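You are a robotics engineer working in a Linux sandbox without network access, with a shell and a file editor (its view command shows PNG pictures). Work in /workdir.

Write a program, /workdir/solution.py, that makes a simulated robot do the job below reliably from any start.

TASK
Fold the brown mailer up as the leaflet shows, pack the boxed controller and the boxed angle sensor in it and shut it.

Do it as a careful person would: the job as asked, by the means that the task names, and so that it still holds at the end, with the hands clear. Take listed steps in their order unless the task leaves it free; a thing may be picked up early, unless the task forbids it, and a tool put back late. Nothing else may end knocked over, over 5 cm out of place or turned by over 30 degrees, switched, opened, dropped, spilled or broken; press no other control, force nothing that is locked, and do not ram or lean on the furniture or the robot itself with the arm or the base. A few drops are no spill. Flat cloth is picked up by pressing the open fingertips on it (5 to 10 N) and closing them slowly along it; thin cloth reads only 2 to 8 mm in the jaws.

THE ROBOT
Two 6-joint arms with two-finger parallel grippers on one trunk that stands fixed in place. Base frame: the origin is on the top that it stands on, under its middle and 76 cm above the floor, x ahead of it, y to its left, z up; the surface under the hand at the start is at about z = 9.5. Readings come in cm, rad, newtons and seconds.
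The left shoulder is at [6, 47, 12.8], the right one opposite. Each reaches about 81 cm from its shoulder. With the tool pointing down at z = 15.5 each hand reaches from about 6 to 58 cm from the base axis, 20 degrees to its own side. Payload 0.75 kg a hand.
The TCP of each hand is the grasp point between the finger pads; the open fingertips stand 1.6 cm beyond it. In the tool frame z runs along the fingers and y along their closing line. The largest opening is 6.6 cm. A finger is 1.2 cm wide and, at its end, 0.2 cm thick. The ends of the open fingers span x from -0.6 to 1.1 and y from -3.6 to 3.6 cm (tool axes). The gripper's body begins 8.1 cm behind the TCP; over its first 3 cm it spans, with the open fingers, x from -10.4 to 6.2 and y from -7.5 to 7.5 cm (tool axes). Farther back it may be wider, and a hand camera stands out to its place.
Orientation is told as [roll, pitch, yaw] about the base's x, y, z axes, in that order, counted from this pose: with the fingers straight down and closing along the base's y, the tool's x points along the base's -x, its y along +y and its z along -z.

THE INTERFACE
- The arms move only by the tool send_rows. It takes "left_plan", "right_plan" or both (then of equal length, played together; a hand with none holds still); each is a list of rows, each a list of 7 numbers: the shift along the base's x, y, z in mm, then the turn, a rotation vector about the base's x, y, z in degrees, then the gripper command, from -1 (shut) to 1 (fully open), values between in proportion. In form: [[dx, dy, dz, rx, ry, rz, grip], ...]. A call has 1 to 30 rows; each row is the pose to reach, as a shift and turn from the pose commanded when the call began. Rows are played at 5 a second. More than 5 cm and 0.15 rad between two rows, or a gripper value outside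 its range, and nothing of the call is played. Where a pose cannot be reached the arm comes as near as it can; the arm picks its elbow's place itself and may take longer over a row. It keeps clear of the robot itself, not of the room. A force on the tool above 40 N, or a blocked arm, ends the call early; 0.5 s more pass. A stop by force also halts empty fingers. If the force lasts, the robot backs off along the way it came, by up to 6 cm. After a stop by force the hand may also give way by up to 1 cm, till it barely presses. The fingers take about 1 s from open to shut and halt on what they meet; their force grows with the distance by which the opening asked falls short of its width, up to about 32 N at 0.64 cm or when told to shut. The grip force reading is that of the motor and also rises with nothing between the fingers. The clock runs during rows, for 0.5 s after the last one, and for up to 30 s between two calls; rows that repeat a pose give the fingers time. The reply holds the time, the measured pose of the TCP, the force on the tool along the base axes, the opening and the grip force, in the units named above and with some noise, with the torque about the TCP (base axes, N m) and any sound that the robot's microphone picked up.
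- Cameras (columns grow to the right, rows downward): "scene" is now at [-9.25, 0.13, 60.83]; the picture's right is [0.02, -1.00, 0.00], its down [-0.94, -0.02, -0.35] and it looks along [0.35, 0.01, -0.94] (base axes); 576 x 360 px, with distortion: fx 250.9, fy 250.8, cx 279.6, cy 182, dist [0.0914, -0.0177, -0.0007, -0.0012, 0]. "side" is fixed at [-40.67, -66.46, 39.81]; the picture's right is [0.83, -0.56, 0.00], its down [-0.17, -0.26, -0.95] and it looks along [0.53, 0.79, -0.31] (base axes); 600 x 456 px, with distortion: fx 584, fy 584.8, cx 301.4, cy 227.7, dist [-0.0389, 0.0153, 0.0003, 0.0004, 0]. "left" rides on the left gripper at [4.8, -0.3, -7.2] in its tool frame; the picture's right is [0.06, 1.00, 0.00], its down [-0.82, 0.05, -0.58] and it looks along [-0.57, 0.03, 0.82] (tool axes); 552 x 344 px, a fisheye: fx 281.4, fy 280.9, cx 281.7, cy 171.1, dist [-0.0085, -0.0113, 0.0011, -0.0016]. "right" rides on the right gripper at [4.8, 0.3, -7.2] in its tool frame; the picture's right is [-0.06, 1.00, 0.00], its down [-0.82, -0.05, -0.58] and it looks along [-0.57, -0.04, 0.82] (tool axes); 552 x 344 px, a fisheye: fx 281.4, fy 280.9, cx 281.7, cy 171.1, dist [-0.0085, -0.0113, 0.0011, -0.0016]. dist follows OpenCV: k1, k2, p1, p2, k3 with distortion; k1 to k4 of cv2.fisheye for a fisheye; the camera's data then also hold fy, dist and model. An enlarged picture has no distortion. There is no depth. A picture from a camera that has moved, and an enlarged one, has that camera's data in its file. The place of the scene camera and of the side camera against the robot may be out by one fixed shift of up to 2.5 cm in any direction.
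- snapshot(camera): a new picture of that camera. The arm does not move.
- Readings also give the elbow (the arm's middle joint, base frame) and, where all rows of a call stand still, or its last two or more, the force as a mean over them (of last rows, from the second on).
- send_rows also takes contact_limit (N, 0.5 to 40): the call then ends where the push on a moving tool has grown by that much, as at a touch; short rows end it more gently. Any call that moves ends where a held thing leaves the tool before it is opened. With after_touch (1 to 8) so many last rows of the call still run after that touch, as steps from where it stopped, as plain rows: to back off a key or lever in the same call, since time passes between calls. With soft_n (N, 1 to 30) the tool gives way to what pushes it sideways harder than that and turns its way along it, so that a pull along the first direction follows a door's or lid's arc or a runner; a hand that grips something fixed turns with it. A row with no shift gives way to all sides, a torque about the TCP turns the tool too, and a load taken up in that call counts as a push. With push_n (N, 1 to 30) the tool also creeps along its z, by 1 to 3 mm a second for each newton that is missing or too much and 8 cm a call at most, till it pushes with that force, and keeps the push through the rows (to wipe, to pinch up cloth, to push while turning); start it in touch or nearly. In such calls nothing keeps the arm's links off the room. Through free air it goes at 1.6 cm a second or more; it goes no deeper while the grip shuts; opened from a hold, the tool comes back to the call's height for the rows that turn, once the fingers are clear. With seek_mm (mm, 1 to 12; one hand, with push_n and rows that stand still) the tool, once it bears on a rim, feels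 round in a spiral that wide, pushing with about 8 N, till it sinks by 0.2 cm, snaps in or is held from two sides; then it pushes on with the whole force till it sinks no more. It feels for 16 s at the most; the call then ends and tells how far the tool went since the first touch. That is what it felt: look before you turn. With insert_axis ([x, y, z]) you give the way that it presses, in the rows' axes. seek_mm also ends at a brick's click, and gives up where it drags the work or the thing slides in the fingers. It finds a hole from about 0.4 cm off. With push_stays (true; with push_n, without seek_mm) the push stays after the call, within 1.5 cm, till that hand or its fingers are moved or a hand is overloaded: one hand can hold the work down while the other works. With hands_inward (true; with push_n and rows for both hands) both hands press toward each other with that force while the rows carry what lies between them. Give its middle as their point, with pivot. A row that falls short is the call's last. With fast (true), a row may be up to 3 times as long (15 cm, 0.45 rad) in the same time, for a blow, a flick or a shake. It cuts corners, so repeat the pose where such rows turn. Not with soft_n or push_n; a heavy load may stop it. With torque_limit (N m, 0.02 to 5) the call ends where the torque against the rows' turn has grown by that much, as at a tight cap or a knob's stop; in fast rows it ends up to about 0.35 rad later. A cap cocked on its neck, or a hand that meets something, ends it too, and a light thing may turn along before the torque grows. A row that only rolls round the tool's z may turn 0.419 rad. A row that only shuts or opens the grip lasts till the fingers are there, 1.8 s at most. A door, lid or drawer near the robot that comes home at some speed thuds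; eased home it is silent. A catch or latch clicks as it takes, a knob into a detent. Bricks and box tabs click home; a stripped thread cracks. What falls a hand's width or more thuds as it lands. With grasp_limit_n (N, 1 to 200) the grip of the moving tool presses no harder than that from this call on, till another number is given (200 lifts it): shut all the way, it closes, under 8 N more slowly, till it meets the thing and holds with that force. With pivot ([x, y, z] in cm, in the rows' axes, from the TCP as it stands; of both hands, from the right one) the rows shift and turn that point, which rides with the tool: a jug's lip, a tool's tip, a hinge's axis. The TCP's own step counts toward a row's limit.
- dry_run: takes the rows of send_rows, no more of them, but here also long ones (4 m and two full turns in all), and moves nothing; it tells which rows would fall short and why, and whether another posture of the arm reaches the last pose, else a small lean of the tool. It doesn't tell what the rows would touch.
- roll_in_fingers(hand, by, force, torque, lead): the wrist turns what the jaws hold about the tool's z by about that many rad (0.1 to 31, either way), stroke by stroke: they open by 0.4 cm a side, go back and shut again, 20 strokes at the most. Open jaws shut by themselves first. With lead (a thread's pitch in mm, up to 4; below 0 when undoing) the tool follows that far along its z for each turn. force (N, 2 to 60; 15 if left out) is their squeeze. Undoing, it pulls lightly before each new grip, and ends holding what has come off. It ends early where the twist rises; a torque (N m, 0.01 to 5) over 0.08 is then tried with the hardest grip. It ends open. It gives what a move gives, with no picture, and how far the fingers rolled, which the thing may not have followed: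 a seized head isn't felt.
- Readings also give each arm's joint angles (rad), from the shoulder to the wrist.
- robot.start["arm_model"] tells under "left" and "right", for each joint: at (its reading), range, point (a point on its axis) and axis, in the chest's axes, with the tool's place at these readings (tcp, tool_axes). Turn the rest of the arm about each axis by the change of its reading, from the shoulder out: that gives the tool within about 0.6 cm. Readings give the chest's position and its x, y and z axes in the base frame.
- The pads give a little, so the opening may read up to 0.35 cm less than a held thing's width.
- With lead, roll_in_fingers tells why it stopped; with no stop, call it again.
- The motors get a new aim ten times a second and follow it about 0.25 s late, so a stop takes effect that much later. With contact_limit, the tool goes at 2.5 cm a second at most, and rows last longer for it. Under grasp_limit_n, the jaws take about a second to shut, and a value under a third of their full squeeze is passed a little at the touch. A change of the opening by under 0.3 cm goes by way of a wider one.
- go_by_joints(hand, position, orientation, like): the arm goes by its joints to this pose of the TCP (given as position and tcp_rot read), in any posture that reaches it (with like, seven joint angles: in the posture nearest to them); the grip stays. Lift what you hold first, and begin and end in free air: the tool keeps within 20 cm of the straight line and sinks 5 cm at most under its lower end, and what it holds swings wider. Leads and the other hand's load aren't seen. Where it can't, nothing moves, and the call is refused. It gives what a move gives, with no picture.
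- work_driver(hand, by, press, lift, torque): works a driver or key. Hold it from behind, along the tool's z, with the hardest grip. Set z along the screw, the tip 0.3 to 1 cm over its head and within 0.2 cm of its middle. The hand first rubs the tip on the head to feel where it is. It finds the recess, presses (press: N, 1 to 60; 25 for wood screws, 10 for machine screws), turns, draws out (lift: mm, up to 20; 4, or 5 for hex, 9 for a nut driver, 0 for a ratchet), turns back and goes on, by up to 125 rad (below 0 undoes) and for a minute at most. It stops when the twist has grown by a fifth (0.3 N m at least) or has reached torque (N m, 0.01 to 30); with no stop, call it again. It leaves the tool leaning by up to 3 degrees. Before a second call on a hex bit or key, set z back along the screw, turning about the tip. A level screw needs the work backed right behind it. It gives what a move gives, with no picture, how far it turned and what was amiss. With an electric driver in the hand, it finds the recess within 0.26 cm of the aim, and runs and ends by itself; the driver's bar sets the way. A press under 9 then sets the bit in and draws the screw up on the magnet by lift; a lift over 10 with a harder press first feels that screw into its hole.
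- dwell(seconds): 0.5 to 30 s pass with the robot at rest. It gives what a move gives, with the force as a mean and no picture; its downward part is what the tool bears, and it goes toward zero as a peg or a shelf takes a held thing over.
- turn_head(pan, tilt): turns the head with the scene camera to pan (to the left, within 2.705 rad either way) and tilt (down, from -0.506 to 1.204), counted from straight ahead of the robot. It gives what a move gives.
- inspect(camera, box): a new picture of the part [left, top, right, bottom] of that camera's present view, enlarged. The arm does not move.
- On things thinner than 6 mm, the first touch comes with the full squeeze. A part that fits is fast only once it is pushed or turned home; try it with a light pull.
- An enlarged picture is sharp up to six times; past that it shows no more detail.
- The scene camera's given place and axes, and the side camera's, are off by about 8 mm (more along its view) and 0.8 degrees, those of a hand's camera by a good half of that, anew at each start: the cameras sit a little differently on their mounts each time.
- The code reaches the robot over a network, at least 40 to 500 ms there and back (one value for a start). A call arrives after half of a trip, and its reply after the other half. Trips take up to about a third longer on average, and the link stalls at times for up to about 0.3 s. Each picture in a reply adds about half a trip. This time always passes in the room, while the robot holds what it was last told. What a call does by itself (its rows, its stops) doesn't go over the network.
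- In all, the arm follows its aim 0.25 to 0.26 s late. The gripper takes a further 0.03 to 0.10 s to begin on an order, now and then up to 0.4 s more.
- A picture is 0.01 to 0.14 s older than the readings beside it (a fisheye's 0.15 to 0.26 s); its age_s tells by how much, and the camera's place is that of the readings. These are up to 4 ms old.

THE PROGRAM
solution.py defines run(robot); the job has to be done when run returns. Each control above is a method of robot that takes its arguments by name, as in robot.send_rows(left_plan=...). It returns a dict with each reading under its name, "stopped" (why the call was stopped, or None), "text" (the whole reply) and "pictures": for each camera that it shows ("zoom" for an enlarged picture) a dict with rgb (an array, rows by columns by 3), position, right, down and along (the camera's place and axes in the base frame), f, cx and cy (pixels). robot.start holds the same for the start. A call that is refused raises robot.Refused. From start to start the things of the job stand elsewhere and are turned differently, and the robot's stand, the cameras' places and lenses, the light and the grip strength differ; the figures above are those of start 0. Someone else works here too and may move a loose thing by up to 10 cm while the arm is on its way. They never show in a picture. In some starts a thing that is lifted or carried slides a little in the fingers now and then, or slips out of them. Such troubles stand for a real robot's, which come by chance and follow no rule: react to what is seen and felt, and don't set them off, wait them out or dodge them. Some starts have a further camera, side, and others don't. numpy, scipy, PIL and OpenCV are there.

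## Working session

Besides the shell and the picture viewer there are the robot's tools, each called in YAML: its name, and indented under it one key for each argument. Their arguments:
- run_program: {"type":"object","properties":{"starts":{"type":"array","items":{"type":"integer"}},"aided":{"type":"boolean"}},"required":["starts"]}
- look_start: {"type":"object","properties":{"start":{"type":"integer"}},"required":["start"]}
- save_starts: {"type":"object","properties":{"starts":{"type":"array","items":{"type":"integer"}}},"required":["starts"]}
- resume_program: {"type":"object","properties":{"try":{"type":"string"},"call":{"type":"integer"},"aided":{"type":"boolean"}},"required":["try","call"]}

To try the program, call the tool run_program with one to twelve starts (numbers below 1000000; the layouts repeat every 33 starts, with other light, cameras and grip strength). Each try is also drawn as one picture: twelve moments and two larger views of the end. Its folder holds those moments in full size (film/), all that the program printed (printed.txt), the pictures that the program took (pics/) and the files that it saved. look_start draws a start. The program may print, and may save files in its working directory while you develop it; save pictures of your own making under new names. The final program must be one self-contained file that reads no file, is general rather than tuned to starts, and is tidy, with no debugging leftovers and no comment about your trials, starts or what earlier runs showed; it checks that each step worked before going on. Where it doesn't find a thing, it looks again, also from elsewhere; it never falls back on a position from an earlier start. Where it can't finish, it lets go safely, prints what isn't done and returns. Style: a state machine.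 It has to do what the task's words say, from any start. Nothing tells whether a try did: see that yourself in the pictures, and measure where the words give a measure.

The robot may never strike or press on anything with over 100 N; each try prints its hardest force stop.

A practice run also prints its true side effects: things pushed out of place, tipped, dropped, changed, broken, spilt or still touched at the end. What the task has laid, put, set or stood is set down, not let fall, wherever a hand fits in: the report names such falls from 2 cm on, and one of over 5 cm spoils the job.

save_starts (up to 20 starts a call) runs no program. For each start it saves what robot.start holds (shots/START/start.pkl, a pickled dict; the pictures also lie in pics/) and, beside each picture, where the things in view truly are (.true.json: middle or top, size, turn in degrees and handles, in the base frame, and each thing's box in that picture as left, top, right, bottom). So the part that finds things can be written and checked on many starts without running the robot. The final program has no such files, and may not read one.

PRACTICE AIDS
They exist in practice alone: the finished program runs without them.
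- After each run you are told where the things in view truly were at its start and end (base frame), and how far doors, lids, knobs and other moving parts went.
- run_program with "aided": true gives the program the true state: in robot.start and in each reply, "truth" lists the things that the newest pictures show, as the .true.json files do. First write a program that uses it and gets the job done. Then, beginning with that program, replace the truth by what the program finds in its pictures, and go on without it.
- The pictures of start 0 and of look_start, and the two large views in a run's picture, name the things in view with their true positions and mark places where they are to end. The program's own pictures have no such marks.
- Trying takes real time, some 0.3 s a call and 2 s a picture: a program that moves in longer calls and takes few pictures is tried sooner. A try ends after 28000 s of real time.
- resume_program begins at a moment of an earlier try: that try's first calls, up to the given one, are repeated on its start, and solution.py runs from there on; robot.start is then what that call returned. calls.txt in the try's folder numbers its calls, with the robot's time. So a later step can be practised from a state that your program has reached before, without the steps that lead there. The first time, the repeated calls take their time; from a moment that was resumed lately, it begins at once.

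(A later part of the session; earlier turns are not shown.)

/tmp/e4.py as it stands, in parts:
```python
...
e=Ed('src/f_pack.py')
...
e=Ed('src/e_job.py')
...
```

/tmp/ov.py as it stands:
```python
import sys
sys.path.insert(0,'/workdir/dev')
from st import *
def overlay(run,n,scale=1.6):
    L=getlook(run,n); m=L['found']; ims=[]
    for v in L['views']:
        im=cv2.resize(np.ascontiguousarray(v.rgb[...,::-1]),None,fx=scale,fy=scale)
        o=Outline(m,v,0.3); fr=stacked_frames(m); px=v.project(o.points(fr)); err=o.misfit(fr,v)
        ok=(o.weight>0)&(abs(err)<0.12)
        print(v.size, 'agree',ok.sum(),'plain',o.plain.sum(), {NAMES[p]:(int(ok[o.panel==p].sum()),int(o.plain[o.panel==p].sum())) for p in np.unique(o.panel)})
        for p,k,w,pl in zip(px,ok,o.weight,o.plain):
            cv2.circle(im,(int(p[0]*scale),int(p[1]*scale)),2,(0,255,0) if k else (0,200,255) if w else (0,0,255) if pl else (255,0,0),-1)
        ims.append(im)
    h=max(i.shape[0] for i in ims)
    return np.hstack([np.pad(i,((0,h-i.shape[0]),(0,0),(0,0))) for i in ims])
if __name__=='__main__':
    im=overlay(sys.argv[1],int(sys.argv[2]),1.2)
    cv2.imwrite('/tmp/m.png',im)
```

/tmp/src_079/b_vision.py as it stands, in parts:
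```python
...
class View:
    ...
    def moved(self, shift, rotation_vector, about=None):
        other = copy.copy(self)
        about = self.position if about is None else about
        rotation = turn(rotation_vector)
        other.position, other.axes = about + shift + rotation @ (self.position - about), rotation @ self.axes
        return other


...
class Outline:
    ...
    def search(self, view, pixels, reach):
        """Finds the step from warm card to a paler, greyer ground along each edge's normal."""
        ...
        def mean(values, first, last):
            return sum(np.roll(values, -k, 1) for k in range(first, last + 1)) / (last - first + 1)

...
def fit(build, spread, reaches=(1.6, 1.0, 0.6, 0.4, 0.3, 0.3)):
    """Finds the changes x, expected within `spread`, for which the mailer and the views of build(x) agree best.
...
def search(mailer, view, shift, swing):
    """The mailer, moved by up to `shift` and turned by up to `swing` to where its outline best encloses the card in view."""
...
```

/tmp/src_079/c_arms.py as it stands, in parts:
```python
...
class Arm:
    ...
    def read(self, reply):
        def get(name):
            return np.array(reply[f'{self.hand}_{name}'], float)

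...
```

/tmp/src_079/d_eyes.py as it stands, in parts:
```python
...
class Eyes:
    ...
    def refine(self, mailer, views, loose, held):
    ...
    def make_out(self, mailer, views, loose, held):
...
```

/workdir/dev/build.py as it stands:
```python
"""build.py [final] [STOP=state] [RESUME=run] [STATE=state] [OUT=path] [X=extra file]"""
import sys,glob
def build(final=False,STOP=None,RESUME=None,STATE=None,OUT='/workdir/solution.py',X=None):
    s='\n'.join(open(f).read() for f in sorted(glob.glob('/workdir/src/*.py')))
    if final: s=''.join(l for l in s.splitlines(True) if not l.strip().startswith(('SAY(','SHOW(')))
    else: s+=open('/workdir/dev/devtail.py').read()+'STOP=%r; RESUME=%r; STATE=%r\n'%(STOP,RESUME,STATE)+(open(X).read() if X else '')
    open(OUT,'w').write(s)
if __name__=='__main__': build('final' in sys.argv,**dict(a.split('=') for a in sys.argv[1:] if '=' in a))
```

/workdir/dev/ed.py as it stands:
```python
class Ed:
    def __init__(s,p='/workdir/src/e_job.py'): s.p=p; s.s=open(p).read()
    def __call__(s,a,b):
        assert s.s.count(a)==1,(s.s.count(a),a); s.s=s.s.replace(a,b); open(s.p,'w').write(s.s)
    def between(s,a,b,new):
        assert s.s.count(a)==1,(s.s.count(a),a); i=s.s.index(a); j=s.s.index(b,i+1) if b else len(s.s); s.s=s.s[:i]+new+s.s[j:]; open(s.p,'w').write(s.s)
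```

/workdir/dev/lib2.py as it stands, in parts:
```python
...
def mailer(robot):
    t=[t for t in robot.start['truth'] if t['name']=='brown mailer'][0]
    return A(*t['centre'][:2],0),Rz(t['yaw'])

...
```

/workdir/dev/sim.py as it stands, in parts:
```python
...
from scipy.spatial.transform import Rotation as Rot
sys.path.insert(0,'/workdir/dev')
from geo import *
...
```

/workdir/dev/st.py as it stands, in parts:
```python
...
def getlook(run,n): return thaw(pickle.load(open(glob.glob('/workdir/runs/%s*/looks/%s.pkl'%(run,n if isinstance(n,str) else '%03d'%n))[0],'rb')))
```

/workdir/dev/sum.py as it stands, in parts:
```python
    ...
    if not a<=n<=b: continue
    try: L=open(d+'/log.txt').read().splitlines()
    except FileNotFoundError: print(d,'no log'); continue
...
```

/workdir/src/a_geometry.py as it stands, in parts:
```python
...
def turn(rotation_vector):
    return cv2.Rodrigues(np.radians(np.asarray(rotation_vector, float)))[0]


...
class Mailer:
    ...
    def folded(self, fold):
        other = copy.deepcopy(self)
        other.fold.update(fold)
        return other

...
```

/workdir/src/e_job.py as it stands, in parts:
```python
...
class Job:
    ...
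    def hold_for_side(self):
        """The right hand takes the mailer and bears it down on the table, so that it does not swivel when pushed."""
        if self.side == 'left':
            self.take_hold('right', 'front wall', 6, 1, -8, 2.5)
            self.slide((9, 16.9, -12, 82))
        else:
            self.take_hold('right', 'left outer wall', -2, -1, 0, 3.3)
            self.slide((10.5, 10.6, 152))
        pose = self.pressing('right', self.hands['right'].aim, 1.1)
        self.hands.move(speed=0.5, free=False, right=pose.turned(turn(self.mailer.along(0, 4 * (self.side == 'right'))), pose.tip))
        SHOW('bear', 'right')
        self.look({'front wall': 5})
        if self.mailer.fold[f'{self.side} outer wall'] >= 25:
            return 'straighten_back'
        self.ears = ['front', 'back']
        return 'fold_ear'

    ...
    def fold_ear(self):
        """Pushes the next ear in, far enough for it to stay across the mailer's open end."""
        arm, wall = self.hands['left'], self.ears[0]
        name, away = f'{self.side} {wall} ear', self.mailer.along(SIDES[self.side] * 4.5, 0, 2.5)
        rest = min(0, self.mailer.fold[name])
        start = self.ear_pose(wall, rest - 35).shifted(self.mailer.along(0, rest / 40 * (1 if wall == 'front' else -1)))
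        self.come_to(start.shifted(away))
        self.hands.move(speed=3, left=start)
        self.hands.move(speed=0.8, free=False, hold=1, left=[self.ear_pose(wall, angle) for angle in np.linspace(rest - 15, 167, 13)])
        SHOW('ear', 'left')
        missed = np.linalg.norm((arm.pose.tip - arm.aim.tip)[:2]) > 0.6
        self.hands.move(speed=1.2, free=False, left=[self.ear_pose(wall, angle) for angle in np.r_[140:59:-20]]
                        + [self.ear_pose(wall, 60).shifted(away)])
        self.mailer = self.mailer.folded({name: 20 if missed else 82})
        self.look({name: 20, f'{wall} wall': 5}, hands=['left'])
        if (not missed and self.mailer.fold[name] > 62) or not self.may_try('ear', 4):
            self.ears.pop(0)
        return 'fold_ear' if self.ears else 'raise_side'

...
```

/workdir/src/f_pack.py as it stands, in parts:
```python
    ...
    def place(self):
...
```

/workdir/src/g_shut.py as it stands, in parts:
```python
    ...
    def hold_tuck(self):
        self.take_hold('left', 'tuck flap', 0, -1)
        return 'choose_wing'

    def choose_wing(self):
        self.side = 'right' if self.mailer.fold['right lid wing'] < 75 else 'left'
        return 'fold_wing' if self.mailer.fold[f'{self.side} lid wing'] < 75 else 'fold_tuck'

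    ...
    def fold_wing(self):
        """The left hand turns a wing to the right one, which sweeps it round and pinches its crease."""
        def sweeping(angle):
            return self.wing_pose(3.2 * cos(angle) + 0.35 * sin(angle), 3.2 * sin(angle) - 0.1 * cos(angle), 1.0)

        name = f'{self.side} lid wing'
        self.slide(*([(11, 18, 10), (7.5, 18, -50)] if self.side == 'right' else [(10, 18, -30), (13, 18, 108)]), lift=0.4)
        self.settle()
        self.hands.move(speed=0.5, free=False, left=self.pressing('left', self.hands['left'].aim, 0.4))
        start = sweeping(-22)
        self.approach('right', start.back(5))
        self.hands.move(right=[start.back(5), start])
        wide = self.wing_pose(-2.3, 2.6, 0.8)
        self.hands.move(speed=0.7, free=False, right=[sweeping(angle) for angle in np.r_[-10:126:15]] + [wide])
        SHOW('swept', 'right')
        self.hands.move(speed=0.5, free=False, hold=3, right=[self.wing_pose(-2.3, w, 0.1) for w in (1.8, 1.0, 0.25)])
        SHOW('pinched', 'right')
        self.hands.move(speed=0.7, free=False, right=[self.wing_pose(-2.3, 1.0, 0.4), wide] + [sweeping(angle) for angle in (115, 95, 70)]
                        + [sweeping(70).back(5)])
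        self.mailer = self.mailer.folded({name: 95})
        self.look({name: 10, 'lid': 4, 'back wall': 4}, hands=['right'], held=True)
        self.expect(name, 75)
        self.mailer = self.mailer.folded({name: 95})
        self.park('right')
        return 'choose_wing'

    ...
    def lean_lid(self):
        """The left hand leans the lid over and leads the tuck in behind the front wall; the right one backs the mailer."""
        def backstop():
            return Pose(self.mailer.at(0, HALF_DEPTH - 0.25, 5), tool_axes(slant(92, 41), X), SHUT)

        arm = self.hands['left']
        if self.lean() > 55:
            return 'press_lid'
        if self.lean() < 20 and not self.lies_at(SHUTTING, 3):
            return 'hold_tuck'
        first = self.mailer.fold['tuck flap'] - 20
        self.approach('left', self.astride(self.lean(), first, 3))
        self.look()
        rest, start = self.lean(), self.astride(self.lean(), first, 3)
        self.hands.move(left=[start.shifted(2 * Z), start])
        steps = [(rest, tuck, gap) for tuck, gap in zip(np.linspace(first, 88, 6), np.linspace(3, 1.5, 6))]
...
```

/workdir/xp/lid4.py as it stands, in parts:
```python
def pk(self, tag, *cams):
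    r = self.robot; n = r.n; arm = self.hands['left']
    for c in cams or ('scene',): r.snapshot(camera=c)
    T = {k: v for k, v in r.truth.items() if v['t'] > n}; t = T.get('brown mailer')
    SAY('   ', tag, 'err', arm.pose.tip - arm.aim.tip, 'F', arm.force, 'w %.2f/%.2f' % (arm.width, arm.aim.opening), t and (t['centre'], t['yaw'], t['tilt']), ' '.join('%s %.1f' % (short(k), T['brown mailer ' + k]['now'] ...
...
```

```bash
cd /workdir && cat > /tmp/hv.py <<'E'
import sys,re,os
sys.path.insert(0,'/workdir/dev')
from st import *
from multiprocessing import Pool
def refine2(mailer, views, loose, held, sp):
    names = [name for name in mailer.fold if name in loose or 'top' not in name]
    def build(x):
        trial = copy.copy(mailer)
        trial.origin, trial.axes = mailer.origin + x[:3], turn(x[3:6]) @ mailer.axes
        trial.fold = {**mailer.fold, **{name: mailer.fold[name] + d for name, d in zip(names, x[9:])}}
        return trial, [v.moved(x[6:9], np.zeros(3)) if v.fisheye else v for v in views]
    spread = [1.5, 1.5, 0.4 if held else 0.02, *[3 if held else 0.1] * 2, 8, sp,sp,sp] + [loose.get(name, 1.5) for name in names]
    x, covariance, agree, share = fit(build, spread, (2.2, 1.6, 1.0, 0.6, 0.4, 0.3))
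    return build(x)[0], agree, share, x[6:9]
def job(a):
    d,n,state=a
    L=getlook(os.path.basename(d),n)
    if not any(v.fisheye for v in L['views']): return None
    loose,held=L['args']; prior=L['prior']
    if state=='press_lid': prior=prior.folded({'tuck flap':88,'lid':91,'back wall':91})
    out=[]
    for sp in (0.001,0.15,0.3):
        f,ag,s,sh=refine2(prior,L['views'],loose,held,sp)
        errs={k:f.fold[k]-L['truth']['brown mailer '+k]['now'] for k in loose if 'brown mailer '+k in L['truth'] and (state!='press_lid' or k=='lid')}
        t=L['truth'].get('brown mailer')
        out.append((s,errs,sh,f.origin-t['centre'] if t else None))
    return os.path.basename(d),n,state,out
todo=[]
for d in sorted(glob.glob('/workdir/runs/088_*')):
    seen=set(); state=None
    for l in open(d+'/log.txt'):
        w=l.split()
        if len(w)>3 and w[2]=='STATE': state=w[3]; first=True
        elif len(w)>3 and w[2]=='look' and state in('fold_ear','raise_side','fold_wing','press_lid'):
            n=int(w[1][1:])
            if n not in seen and n-2 not in seen: todo.append((d,n,state))
            seen.add(n)
with Pool(2) as p: R=[r for r in p.map(job,todo) if r]
pickle.dump(R,open('/tmp/hv.pkl','wb'))
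for state in ('fold_ear','raise_side','fold_wing','press_lid'):
    rs=[r for r in R if r[2]==state]
    for i in range(3):
        sh=np.array([r[3][i][0] for r in rs]); e={}
        for r in rs:
            for k,v in r[3][i][1].items(): e.setdefault(k.split()[-1] if 'wall' not in k else k.replace('left ','').replace('right ',''),[]).append(v)
        print(state,i,len(rs),'share min %.2f mean %.2f'%(sh.min(),sh.mean()),{k:'%.1f±%.1f[%.0f,%.0f]'%(np.mean(v),np.std(v),min(v),max(v)) for k,v in e.items()},'shift max',np.abs([r[3][i][2] for r in rs]).max(0))
E
time python3 /tmp/hv.py
```

```text
fold_ear 0 49 share min 0.74 mean 0.90 {'ear': '-0.6±1.9[-7,3]', 'front wall': '0.1±1.4[-2,3]', 'back wall': '-0.8±0.2[-1,-1]'} shift max [0. 0. 0.]
fold_ear 1 49 share min 0.79 mean 0.94 {'ear': '-0.6±1.9[-7,3]', 'front wall': '-0.0±1.0[-1,3]', 'back wall': '-0.8±0.2[-1,-1]'} shift max [0.21 0.26 0.28]
fold_ear 2 49 share min 0.81 mean 0.94 {'ear': '-0.6±1.9[-7,3]', 'front wall': '-0.0±0.9[-1,3]', 'back wall': '-0.8±0.2[-1,-1]'} shift max [0.3  0.29 0.54]
raise_side 0 24 share min 0.73 mean 0.85 {'outer wall': '1.8±0.4[1,3]', 'back wall': '-0.3±0.8[-1,1]'} shift max [0. 0. 0.]
raise_side 1 24 share min 0.78 mean 0.89 {'outer wall': '1.7±0.4[1,3]', 'back wall': '-0.2±0.8[-1,1]'} shift max [0.29 0.24 0.37]
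raise_side 2 24 share min 0.76 mean 0.89 {'outer wall': '1.7±0.4[1,3]', 'back wall': '-0.2±0.8[-1,1]'} shift max [0.38 0.27 0.4 ]
fold_wing 0 24 share min 0.75 mean 0.85 {'wing': '7.1±8.5[-3,26]', 'lid': '-0.4±1.3[-3,2]', 'back wall': '-0.1±1.2[-3,2]'} shift max [0. 0. 0.]
fold_wing 1 24 share min 0.79 mean 0.87 {'wing': '8.3±8.9[-2,26]', 'lid': '-0.3±0.9[-2,2]', 'back wall': '0.0±1.0[-2,3]'} shift max [0.26 0.3  0.16]
fold_wing 2 24 share min 0.80 mean 0.87 {'wing': '8.1±8.9[-1,26]', 'lid': '-0.2±0.9[-2,2]', 'back wall': '-0.0±1.0[-1,3]'} shift max [0.34 0.32 0.26]
press_lid 0 12 share min 0.72 mean 0.90 {'lid': '-0.8±0.8[-3,-0]'} shift max [0. 0. 0.]
press_lid 1 12 share min 0.80 mean 0.92 {'lid': '-0.7±0.7[-3,-0]'} shift max [0.12 0.17 0.27]
press_lid 2 12 share min 0.80 mean 0.92 {'lid': '-0.7±0.7[-3,-0]'} shift max [0.13 0.27 0.28]
real	2m1.764s
user	3m17.667s
sys	0m1.699s
```

```bash
cd /workdir && python3 - <<'E'
import sys; sys.path.insert(0,'dev')
from ed import Ed
e=Ed('src/d_eyes.py')
e.between("    def refine(self, mailer, views, loose, held):","    def make_out(",'''    def refine(self, mailer, views, loose, held):
        """Fits the mailer's place and folds to the views; a hand's camera may be a little off its place."""
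        names = [name for name in mailer.fold if name in loose or 'top' not in name]

        def build(x):
            trial = copy.copy(mailer)
            trial.origin, trial.axes = mailer.origin + x[:3], turn(x[3:6]) @ mailer.axes
            trial.fold = {**mailer.fold, **{name: mailer.fold[name] + d for name, d in zip(names, x[9:])}}
            return trial, [view.moved(x[6:9], np.zeros(3)) if view.fisheye else view for view in views]

        sink, tilt = (0.4, 3) if held else (0.02, 0.1)
        spread = [1.5, 1.5, sink, tilt, tilt, 8, 0.2, 0.2, 0.2] + [loose.get(name, 1.5) for name in names]
        x, _, agree, share = fit(build, spread, (2.2, 1.6, 1.0, 0.6, 0.4, 0.3))
        return build(x)[0], agree, share

''')
E
sed -n 78,104p src/d_eyes.py
for d in runs/079_* runs/088_*; do awk -v d=$d '/STATE/{ if (s=="fold_back") print d, last; s=$4} / look /{last=$0}' $d/log.txt | sed 's/at \[.*tilt//' | cut -c1-150; done
```

```text
        fix = difference(placed_scene.moved(shift, spin, mailer.origin), given_scene, given_scene.position)
        self.scene_fix = (fix[:3], fix[3:])
        return Mailer(mailer.origin + shift, mailer.yaw + spin[2])

    def refine(self, mailer, views, loose, held):
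        """Fits the mailer's place and folds to the views; a hand's camera may be a little off its place."""
        names = [name for name in mailer.fold if name in loose or 'top' not in name]

        def build(x):
            trial = copy.copy(mailer)
            trial.origin, trial.axes = mailer.origin + x[:3], turn(x[3:6]) @ mailer.axes
            trial.fold = {**mailer.fold, **{name: mailer.fold[name] + d for name, d in zip(names, x[9:])}}
            return trial, [view.moved(x[6:9], np.zeros(3)) if view.fisheye else view for view in views]

        sink, tilt = (0.4, 3) if held else (0.02, 0.1)
        spread = [1.5, 1.5, sink, tilt, tilt, 8, 0.2, 0.2, 0.2] + [loose.get(name, 1.5) for name in names]
        x, _, agree, share = fit(build, spread, (2.2, 1.6, 1.0, 0.6, 0.4, 0.3))
        return build(x)[0], agree, share

    def make_out(self, mailer, views, loose, held):
        frames = stacked_frames(mailer)
        views = views + [self.close(apply(frames[0][EDGE_PANEL], EDGE_POINT) + frames[1][EDGE_PANEL])]
        found, agree, share = self.refine(mailer, views, loose, held)
        for name in (name for name in loose if loose[name] >= 10):
            other = scan(found, views, name)
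            if other is not found:
                results = (found, agree, share), self.refine(other, views, loose, held)
runs/079_start34 202 #84   look 287 0.96  0 FW 48 BW 92/92 LBE -30/-30 RBE -29/-30
runs/079_start35 173 #74   look 270 0.96  0 FW 53 BW 92/90 LBE -26/-26 RBE -25/-26
runs/079_start36 167 #74   look 260 0.96  0 FW 55 BW 91/90 LBE -25/-25 RFE -4 RBE -24/-25
runs/079_start37 190 #84   look 288 0.96  0 FW 52 BW 92/91 LBE -28/-28 RBE -28/-28
runs/079_start38 198 #83   look 266 0.95  0 FW 49 BW 92/92 LBE -30/-30 RBE -29
runs/079_start39 170 #74   look 265 0.97  0 FW 53 BW 92/91 LBE -27/-27 RBE -27/-27
runs/079_start41 205 #84   look 274 0.96  0 FW 52 BW 93/93 LBE -31/-31 RBE -30/-31
runs/079_start44 174 #74   look 289 0.97  0 FW 58 BW 90/89 LBE -22/-22 RBE -22/-22
runs/079_start62 172 #74   look 255 0.96  0 FW 55 BW 91/90 LBE -25/-25 RBE -25/-25
runs/079_start63 190 #83   look 273 0.95  0 FW 51 BW 92/92 LBE -29/-29 RBE -29/-29
runs/079_start64 168 #74   look 267 0.96  0 FW 56 BW 90/89 LBE -22/-22 RBE -22/-22
runs/079_start65 166 #75   look 264 0.96  0 FW 57 BW 90/89 LBE -23/-23 RBE -23/-23
runs/088_start100 185 #86   look 286 0.97  0 FW 52 BW 92/90 LBE -26/-26 RBE -26/-26
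runs/088_start101 184 #83   look 266 0.95  0 FW 52 BW 92/91 LBE -27/-27 RBE -27/-27
runs/088_start102 168 #74   look 273 0.95  0 FW 51 BW 92/91 LBE -28/-28 RBE -28/-28
runs/088_start103 183 #84   look 278 0.94  0 FW 51 BW 94/92 LBE -30/-30 RBE -30/-30
runs/088_start104 190 #83   look 259 0.95  0 FW 49 BW 93/92 LBE -30/-30 RBE -30
runs/088_start105 184 #83   look 273 0.97  0 FW 54 BW 91/91 LBE -27/-27 RBE -26/-27
runs/088_start106 177 #83   look 265 0.91  0 FW 52 BW 81/91 L -6/-0 LBE -23/-27 RBE -24/-27
runs/088_start107 188 #84   look 277 0.98  0 FW 58 BW 91/90 LBE -23/-23 RBE -23/-23
runs/088_start108 186 #74   look 270 0.95  0 FW 48 BW 93/92 LBE -32/-32 RBE -31/-32
runs/088_start109 178 #83   look 253 0.97  0 FW 55 BW 91/90 LBE -25/-25 RBE -25
runs/088_start110 185 #75   look 284 0.96  0 FW 51 BW 94/92 LBE -29/-29 RBE -29/-29
runs/088_start111 165 #74   look 271 0.96  0 FW 51 BW 92/90 LBE -28/-28 RBE -27
```

```bash
cd /workdir && grep -n "#8[0-9] " runs/088_start106/log.txt | cut -c1-220; python3 /tmp/ov.py 088_start106 83
```

```text
31:177 #83   look 270 0.96 at [10.3  22.27  0.1 ] yaw 88.4 err [-0.7  -0.33 -0.  ] 0.4 tilt 0 FW 52 BW 91/91 LBE -27/-27 RBE -27/-27
32:177 #83   look 265 0.91 at [10.31 22.26  0.1 ] yaw 88.4 err [-0.69 -0.34 -0.  ] 0.4 tilt 0 FW 52 BW 81/91 L -6/-0 LBE -23/-27 RBE -24/-27
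33:177 #83 STATE turn_to_side
34:186 #86   look 272 0.97 at [10.31 22.27  0.1 ] yaw 88.4 err [-0.69 -0.33 -0.  ] 0.4 tilt 0 FW 52/53 BW 91/91 LBE -27 RBE -26
35:192 #88   hold l tip [17.09 25.19  2.43] err [-0.15  0.12 -0.23] rot [ 0.45  0.17 -0.4 ] F [0.  0.  0.6] w 0.12
[576. 358.] agree 293 plain 317.0 {'floor': (45, 45), 'front wall': (39, 40), 'lid': (23, 23), 'tuck flap': (0, 0), 'left front ear': (25, 25), 'left back ear': (10, 19), 'left outer wall': (20, 22), 'left wall top': (4, 4), 'left inner wall': (54, 59), 'left lid wing': (10, 10), 'right front ear': (25, 25), 'right back ear': (16, 23), 'right outer wall': (6, 6), 'right wall top': (2, 2), 'right inner wall': (14, 14), 'right lid wing': (0, 0)}
```

View /tmp/m.png

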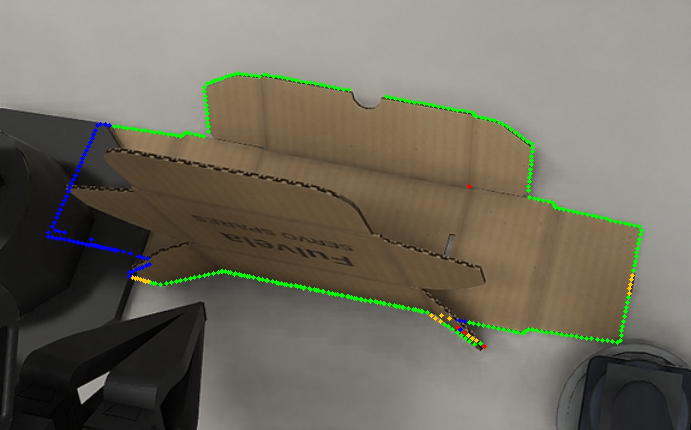

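```bash
cd /workdir && python3 dev/build.py final OUT=/tmp/final.py && python3 -m py_compile /tmp/final.py && wc -l /tmp/final.py && awk 'length>124{print FILENAME":"FNR": "length}' src/*.py | wc -l; awk 'length>124{print FILENAME":"FNR": "$0}' src/*.py | grep -v "SAY("; python3 -m pyflakes /tmp/final.py 2>&1 | head; grep -n -i "truth\|SAY\|SHOW(\|open(\|start [0-9]\|trial" /tmp/final.py | head -20
```

```text
1817 /tmp/final.py
30
src/b_vision.py:219:     """The mailer, moved by up to `shift` and turned by up to `swing` to where its outline best encloses the card in view."""
src/b_vision.py:242:     lines = (((1.45, 4.6, -1), (0.92, 3.45, 1.64)), ((0.92, 3.3, 1.64), (-0.08, 3.3, 1.65)), ((-0.08, 3.3, 1.65), (-0.54, 3.3, -1)))
src/b_vision.py:263:         merit = np.minimum(rise, 0.8) * (np.roll(red, 3, 1) < DARK + 0.2) * (abs(steps) <= reach) * (1 - 0.4 * (steps / reach) ** 2)
src/b_vision.py:264:         rows, around = np.arange(len(here))[:, None], np.clip(merit.argmax(1)[:, None] + np.arange(-3, 4), 0, len(steps) - 1)
src/c_arms.py:111:         fine = inverse(self.hand, get('position'), Rotation.from_euler('xyz', get('tcp_rot')).as_matrix() @ TOOL_DOWN, rough)
src/c_arms.py:204:                             np.linalg.norm(turn_vector(b.axes @ a.axes.T)) / (12 if fast else 5.5)) for a, b in legs.values())
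src/c_arms.py:250:         effort = np.cumsum([0] + [max(np.linalg.norm(b.tip - a.tip) / 4.6, np.linalg.norm(turn_vector(b.axes @ a.axes.T)) / 11)
src/d_boxes.py:19:         return self.top + np.array([(a, b, c) for a in (-0.5, 0.5) for b in (-0.5, 0.5) for c in (-1, 0)]) * self.size @ self.axes.T
src/d_boxes.py:32:         colour = np.clip(((blue - red if self.name == 'controller' else green - blue - 2 * abs(red - green)) - 0.1) / 0.3, 0, 1)
src/d_boxes.py:40:             (top, bottom), (left, right) = ([slice(i, i + 2 * k + 1) for i in (a, b + 1)] for (a, b), k in zip((rows, columns), spare[::-1]))
src/d_boxes.py:59:     for angles, reach, pitch in ((range(0, 360, 8), reach, 0.3), (np.r_[-8:9:2, 172:189:2], 1.8, 0.15), (range(-2, 3), 0.4, 0.1)):
src/e_job.py:19:     'turn_to_side': ('fold the side walls', ('{} inner wall', '{} outer wall', '{} front ear', '{} back ear', 'front wall')),
src/e_job.py:24: SURVEY = {'left': ((0, 0, -90), (-10, 35, 180), (-20, 35, 60), (0, 0, 0)), 'right': ((90, 10, 90), (100, 35, 0), (80, 35, 170))}
src/e_job.py:70:         return np.linalg.norm(self.mailer.origin[:2] - station[:2]) < leeway and abs(wrap(self.mailer.yaw - station[2])) < 4 * leeway
src/e_job.py:142:         self.approach(hand, PARKED[hand].opened(self.hands[hand].aim.opening) if hand == 'right' and self.load else PARKED[hand])
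src/e_job.py:179:                 seen, covariance, agree, share = eyes.place_camera(blank, guess, pose.tip, [a * pose.axes[:, 2] for a in (0, -6, 6)])
src/e_job.py:261:         path, here = [], vec(*self.mailer.origin[:2], middle + wrap(self.mailer.yaw - middle), self.mailer.fold['front wall'])
src/e_job.py:412:         self.mailer = self.mailer.folded({'back wall': 91, 'lid': 0, 'tuck flap': 0, 'left back ear': -27, 'right back ear': -27})
src/e_job.py:428:             self.bring(('left outer wall', -1, -1, 6), (9.5, 20.5, -10), (9, 21, 30), (11.5, 20, 70), (10.5, 15, 120), (10.8, 10.4, 153))
src/e_job.py:440:         self.hands.move(speed=0.5, free=False, right=pose.turned(turn(self.mailer.along(0, 4 * (self.side == 'right'))), pose.tip))
src/e_job.py:457:         tip = self.mailer.at(s * (EAR_HINGE + 3.1 * cos(angle) + 0.4 * sin(angle)), k * (HALF_DEPTH - 3.1 * sin(angle) + 0.4 * cos(angle)),
src/e_job.py:471:         self.hands.move(speed=0.8, free=False, hold=1, left=[self.ear_pose(wall, angle) for angle in np.linspace(rest - 15, 167, 13)])
src/e_job.py:583:         self.hands.move(speed=1, free=False, left=[self.pinch(*point) for point in ((5.2, 1.4), (5.8, 1.5), (6.3, 1.9), (6.8, 2.4), (7.3, 2.8))])
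src/f_pack.py:56:                    np.linalg.norm(rim - SHOULDER['right'][:2], axis=1).min() - 6.5, 40 * (JOINT_HIGH[5] - 0.04 - abs(joints[5])))
src/f_pack.py:133:         return Pose(self.mailer.at(u, v, w), tool_axes(slant(self.mailer.yaw + 90, lean), self.mailer.along(0, -1)), opening)
src/f_pack.py:147:         self.hands.move(speed=1.5, free=False, right=[free.shifted(2 * Z), self.within_reach('right', free.shifted(8.5 * Z))])
src/g_shut.py:45:         self.hands.move(speed=0.7, free=False, right=[self.wing_pose(-2.3, 1.0, 0.4), wide] + [sweeping(angle) for angle in (115, 95, 70)]
src/g_shut.py:75:         return Pose(front + opening / 2 * line, tool_axes(self.mailer.along(0, sin(tilt), -cos(tilt)), self.mailer.along(-1, 0)), opening)
src/g_shut.py:122:         self.hands.move(speed=0.3, free=False, left=[self.bearing(*step).shifted(lag) for step in ((77, 5.3, 6), (81, 5.5, 2))])
python3.13: No module named pyflakes
362:    trials = [mailer.folded({name: angle}) for angle in np.arange(-30 if 'ear' in name else 0, 100, step)]
363:    merits = [merit(trial, views) for trial in trials]
364:    return trials[np.argmax(merits)] if max(merits) > merit(mailer, views) + 18 else mailer
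846:            trial = copy.copy(mailer)
847:            trial.origin, trial.axes = mailer.origin + x[:3], turn(x[3:6]) @ mailer.axes
848:            trial.fold = {**mailer.fold, **{name: mailer.fold[name] + d for name, d in zip(names, x[9:])}}
849:            return trial, [view.moved(x[6:9], np.zeros(3)) if view.fisheye else view for view in views]
```

```bash
cd /workdir && rm -rf /tmp/src_pre_tidy && cp -r src /tmp/src_pre_tidy && awk 'length>120 && length<=124{print FILENAME":"FNR": "$0}' src/*.py | grep -v "SAY("; python3 - <<'E'
import ast
t=ast.parse(open('/tmp/final.py').read())
out=[]
for n in t.body:
    if isinstance(n,ast.ClassDef):
        out+=[n.name+'.'+f.name for f in n.body if isinstance(f,ast.FunctionDef) and not ast.get_docstring(f) and not f.name.startswith('__')]
    elif isinstance(n,ast.FunctionDef) and not ast.get_docstring(n): out.append(n.name)
print(out)
src=open('/tmp/final.py').read()
import re,collections
names=collections.Counter(re.findall(r'[A-Za-z_]\w*',src))
print('once:',[n for n,c in names.items() if c==1 and (re.search(r'def %s\b'%n,src) or re.search(r'^%s ='%n,src,re.M) or re.search(r'self\.%s ='%n,src))])
for f in ast.walk(t):
    if isinstance(f,ast.FunctionDef):
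        st={x.id for x in ast.walk(f) if isinstance(x,ast.Name) and isinstance(x.ctx,ast.Store)}|{a.arg for a in f.args.args}
        ld={x.id for x in ast.walk(f) if isinstance(x,ast.Name) and isinstance(x.ctx,ast.Load)}
        u=st-ld-{'_','self'}
        if u: print('unused in',f.name,u)
E
```

```text
src/a_geometry.py:92:                 ('wall top', side + ' outer wall', 14.45, [(14.45, -4.63), (15.02, -4.63), (15.02, 4.63), (14.45, 4.63)]),
src/a_geometry.py:93:                 ('inner wall', side + ' wall top', 15.02, [(15.02, -4.63), (21.05, -4.33), (21.05, 4.33), (15.02, 4.63)]),
src/b_vision.py:11:         self.axes = Rotation.from_matrix(np.array([picture[k] for k in ('right', 'down', 'along')], float).T).as_matrix()
src/b_vision.py:44:         return cv2.remap(self.layers, pixels.astype(np.float32), None, cv2.INTER_LINEAR, borderMode=cv2.BORDER_REPLICATE)
src/b_vision.py:69:                 crease = any(abs(tangent @ d) > 0.999 and abs((p - q) @ normal) < 1e-6 and span.min() < p @ d < span.max()
src/c_arms.py:86:     twist, bend, roll = np.arctan2(rest[1, 0], -rest[2, 0]), np.arccos(np.clip(rest[0, 0], -1, 1)), np.arctan2(*rest[0, 1:])
src/c_arms.py:163:                  float(np.clip(2 * pose.opening / OPEN - 1, -1, 1))] for pose in poses for tcp, axes in [self.lead(pose)]]
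src/c_arms.py:223:         """Sends one call's rows and tells how many were played; card slipping past idle fingers only interrupts them."""
src/c_arms.py:227:         fast = fast or np.linalg.norm(steps[:, :3], axis=1).max() > 49 or np.linalg.norm(steps[:, 3:], axis=1).max() > 8.4
src/d_boxes.py:60:         score, found = best_match([found.moved(rotation_vector=angle * Z) for angle in angles], view, reach, pitch, mailer)
src/e_job.py:5: PARKED = {'left': Pose(vec(19, 31, HIGH), tool_axes(-Z, -Y), OPEN), 'right': Pose(vec(14, -17, 22), tool_axes(-Z, X), OPEN)}
src/e_job.py:255:         """Slides the held mailer to the last station (x, y, yaw, fold of the front wall), by way of those still ahead."""
src/e_job.py:413:         self.hands.move(speed=1.5, free=False, left=[at_wall(angle) for angle in np.r_[156:84:-8]] + [at_wall(84).back(4)])
src/e_job.py:418:         self.look({'back wall': 10, 'front wall': 12, 'lid': 5, 'tuck flap': 4, 'left back ear': 9, 'right back ear': 9})
src/f_pack.py:14:         self.unpacked = [name for name in PARCELS if name not in packed or (not packed[name] and self.find_outside(name))]
src/f_pack.py:29:         parcel = find_parcel(name, view, vec(6, -16, TRAY), 19) or find_parcel(name, view, vec(10, 10, 0), 13, self.mailer)
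src/f_pack.py:124:         score, found = best_match([found.moved(depth * Z).moved(rotation_vector=tilt * Y) for depth in (-0.8, -0.4, 0, 0.4)
src/f_pack.py:139:         self.hands.move(speed=0.8, free=False, hold=1, right=[pose.shifted(height * Z) for height in (5, 1, 0.5, 0, -0.5)])
src/g_shut.py:34:         self.slide(*([(11, 18, 10), (7.5, 18, -50)] if self.side == 'right' else [(10, 18, -30), (13, 18, 108)]), lift=0.4)
src/g_shut.py:58:         self.carry([pressed.folded({'tuck flap': angle}) for angle in np.r_[self.mailer.fold['tuck flap']:96:4, 96:51:-4]])
src/g_shut.py:82:         span = (mailer.on('lid', 0, LID_HINGE, -0.1) - front) @ normal / (mailer.along(0, cos(tilt), sin(tilt)) @ normal)
src/g_shut.py:91:         """The left hand leans the lid over and leads the tuck in behind the front wall; the right one backs the mailer."""
['vec', 'unit', 'sin', 'cos', 'wrap', 'heading', 'level', 'turn', 'turn_vector', 'Mailer.yaw', 'Mailer.at', 'Mailer.along', 'Mailer.encloses', 'Mailer.on', 'Mailer.folded', 'Mailer.placed', 'View.project', 'View.inside', 'View.moved', 'stacked_frames', 'apply', 'Outline.points', 'Pose.tcp', 'Pose.shifted', 'Pose.opened', 'Pose.back', 'Pose.at_height', 'Pose.turned', 'Pose.toward', 'about', 'shortfall', 'Arm.read', 'Arm.pose_at', 'Arm.pose', 'Arm.calibrate', 'Arm.anchor', 'Hands.take', 'Hands.travel', 'Parcel.moved', 'Parcel.corners', 'best_match', 'Eyes.snapshot', 'Eyes.wide', 'Eyes.mounted', 'Eyes.from_hand', 'Eyes.make_out', 'Job.lies_at', 'Job.expect', 'Job.recover', 'Job.give_up', 'Job.rise', 'Job.park', 'Job.wake', 'Job.take_hold', 'Job.note_hold', 'Job.carry', 'Job.let_go', 'Job.front_grip', 'Job.way_to_edge', 'Job.turn_to_back', 'Job.turn_to_side', 'Job.check_side', 'Job.turn_to_pack', 'Job.find_inside', 'Job.pick', 'Job.has_load',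 'Job.check_load', 'Job.place', 'Job.hold_tuck', 'Job.choose_wing', 'Job.fold_tuck', 'run']
once: ['__getitem__']
unused in make_edges {'n'}
unused in wall_pose {'hand'}
```

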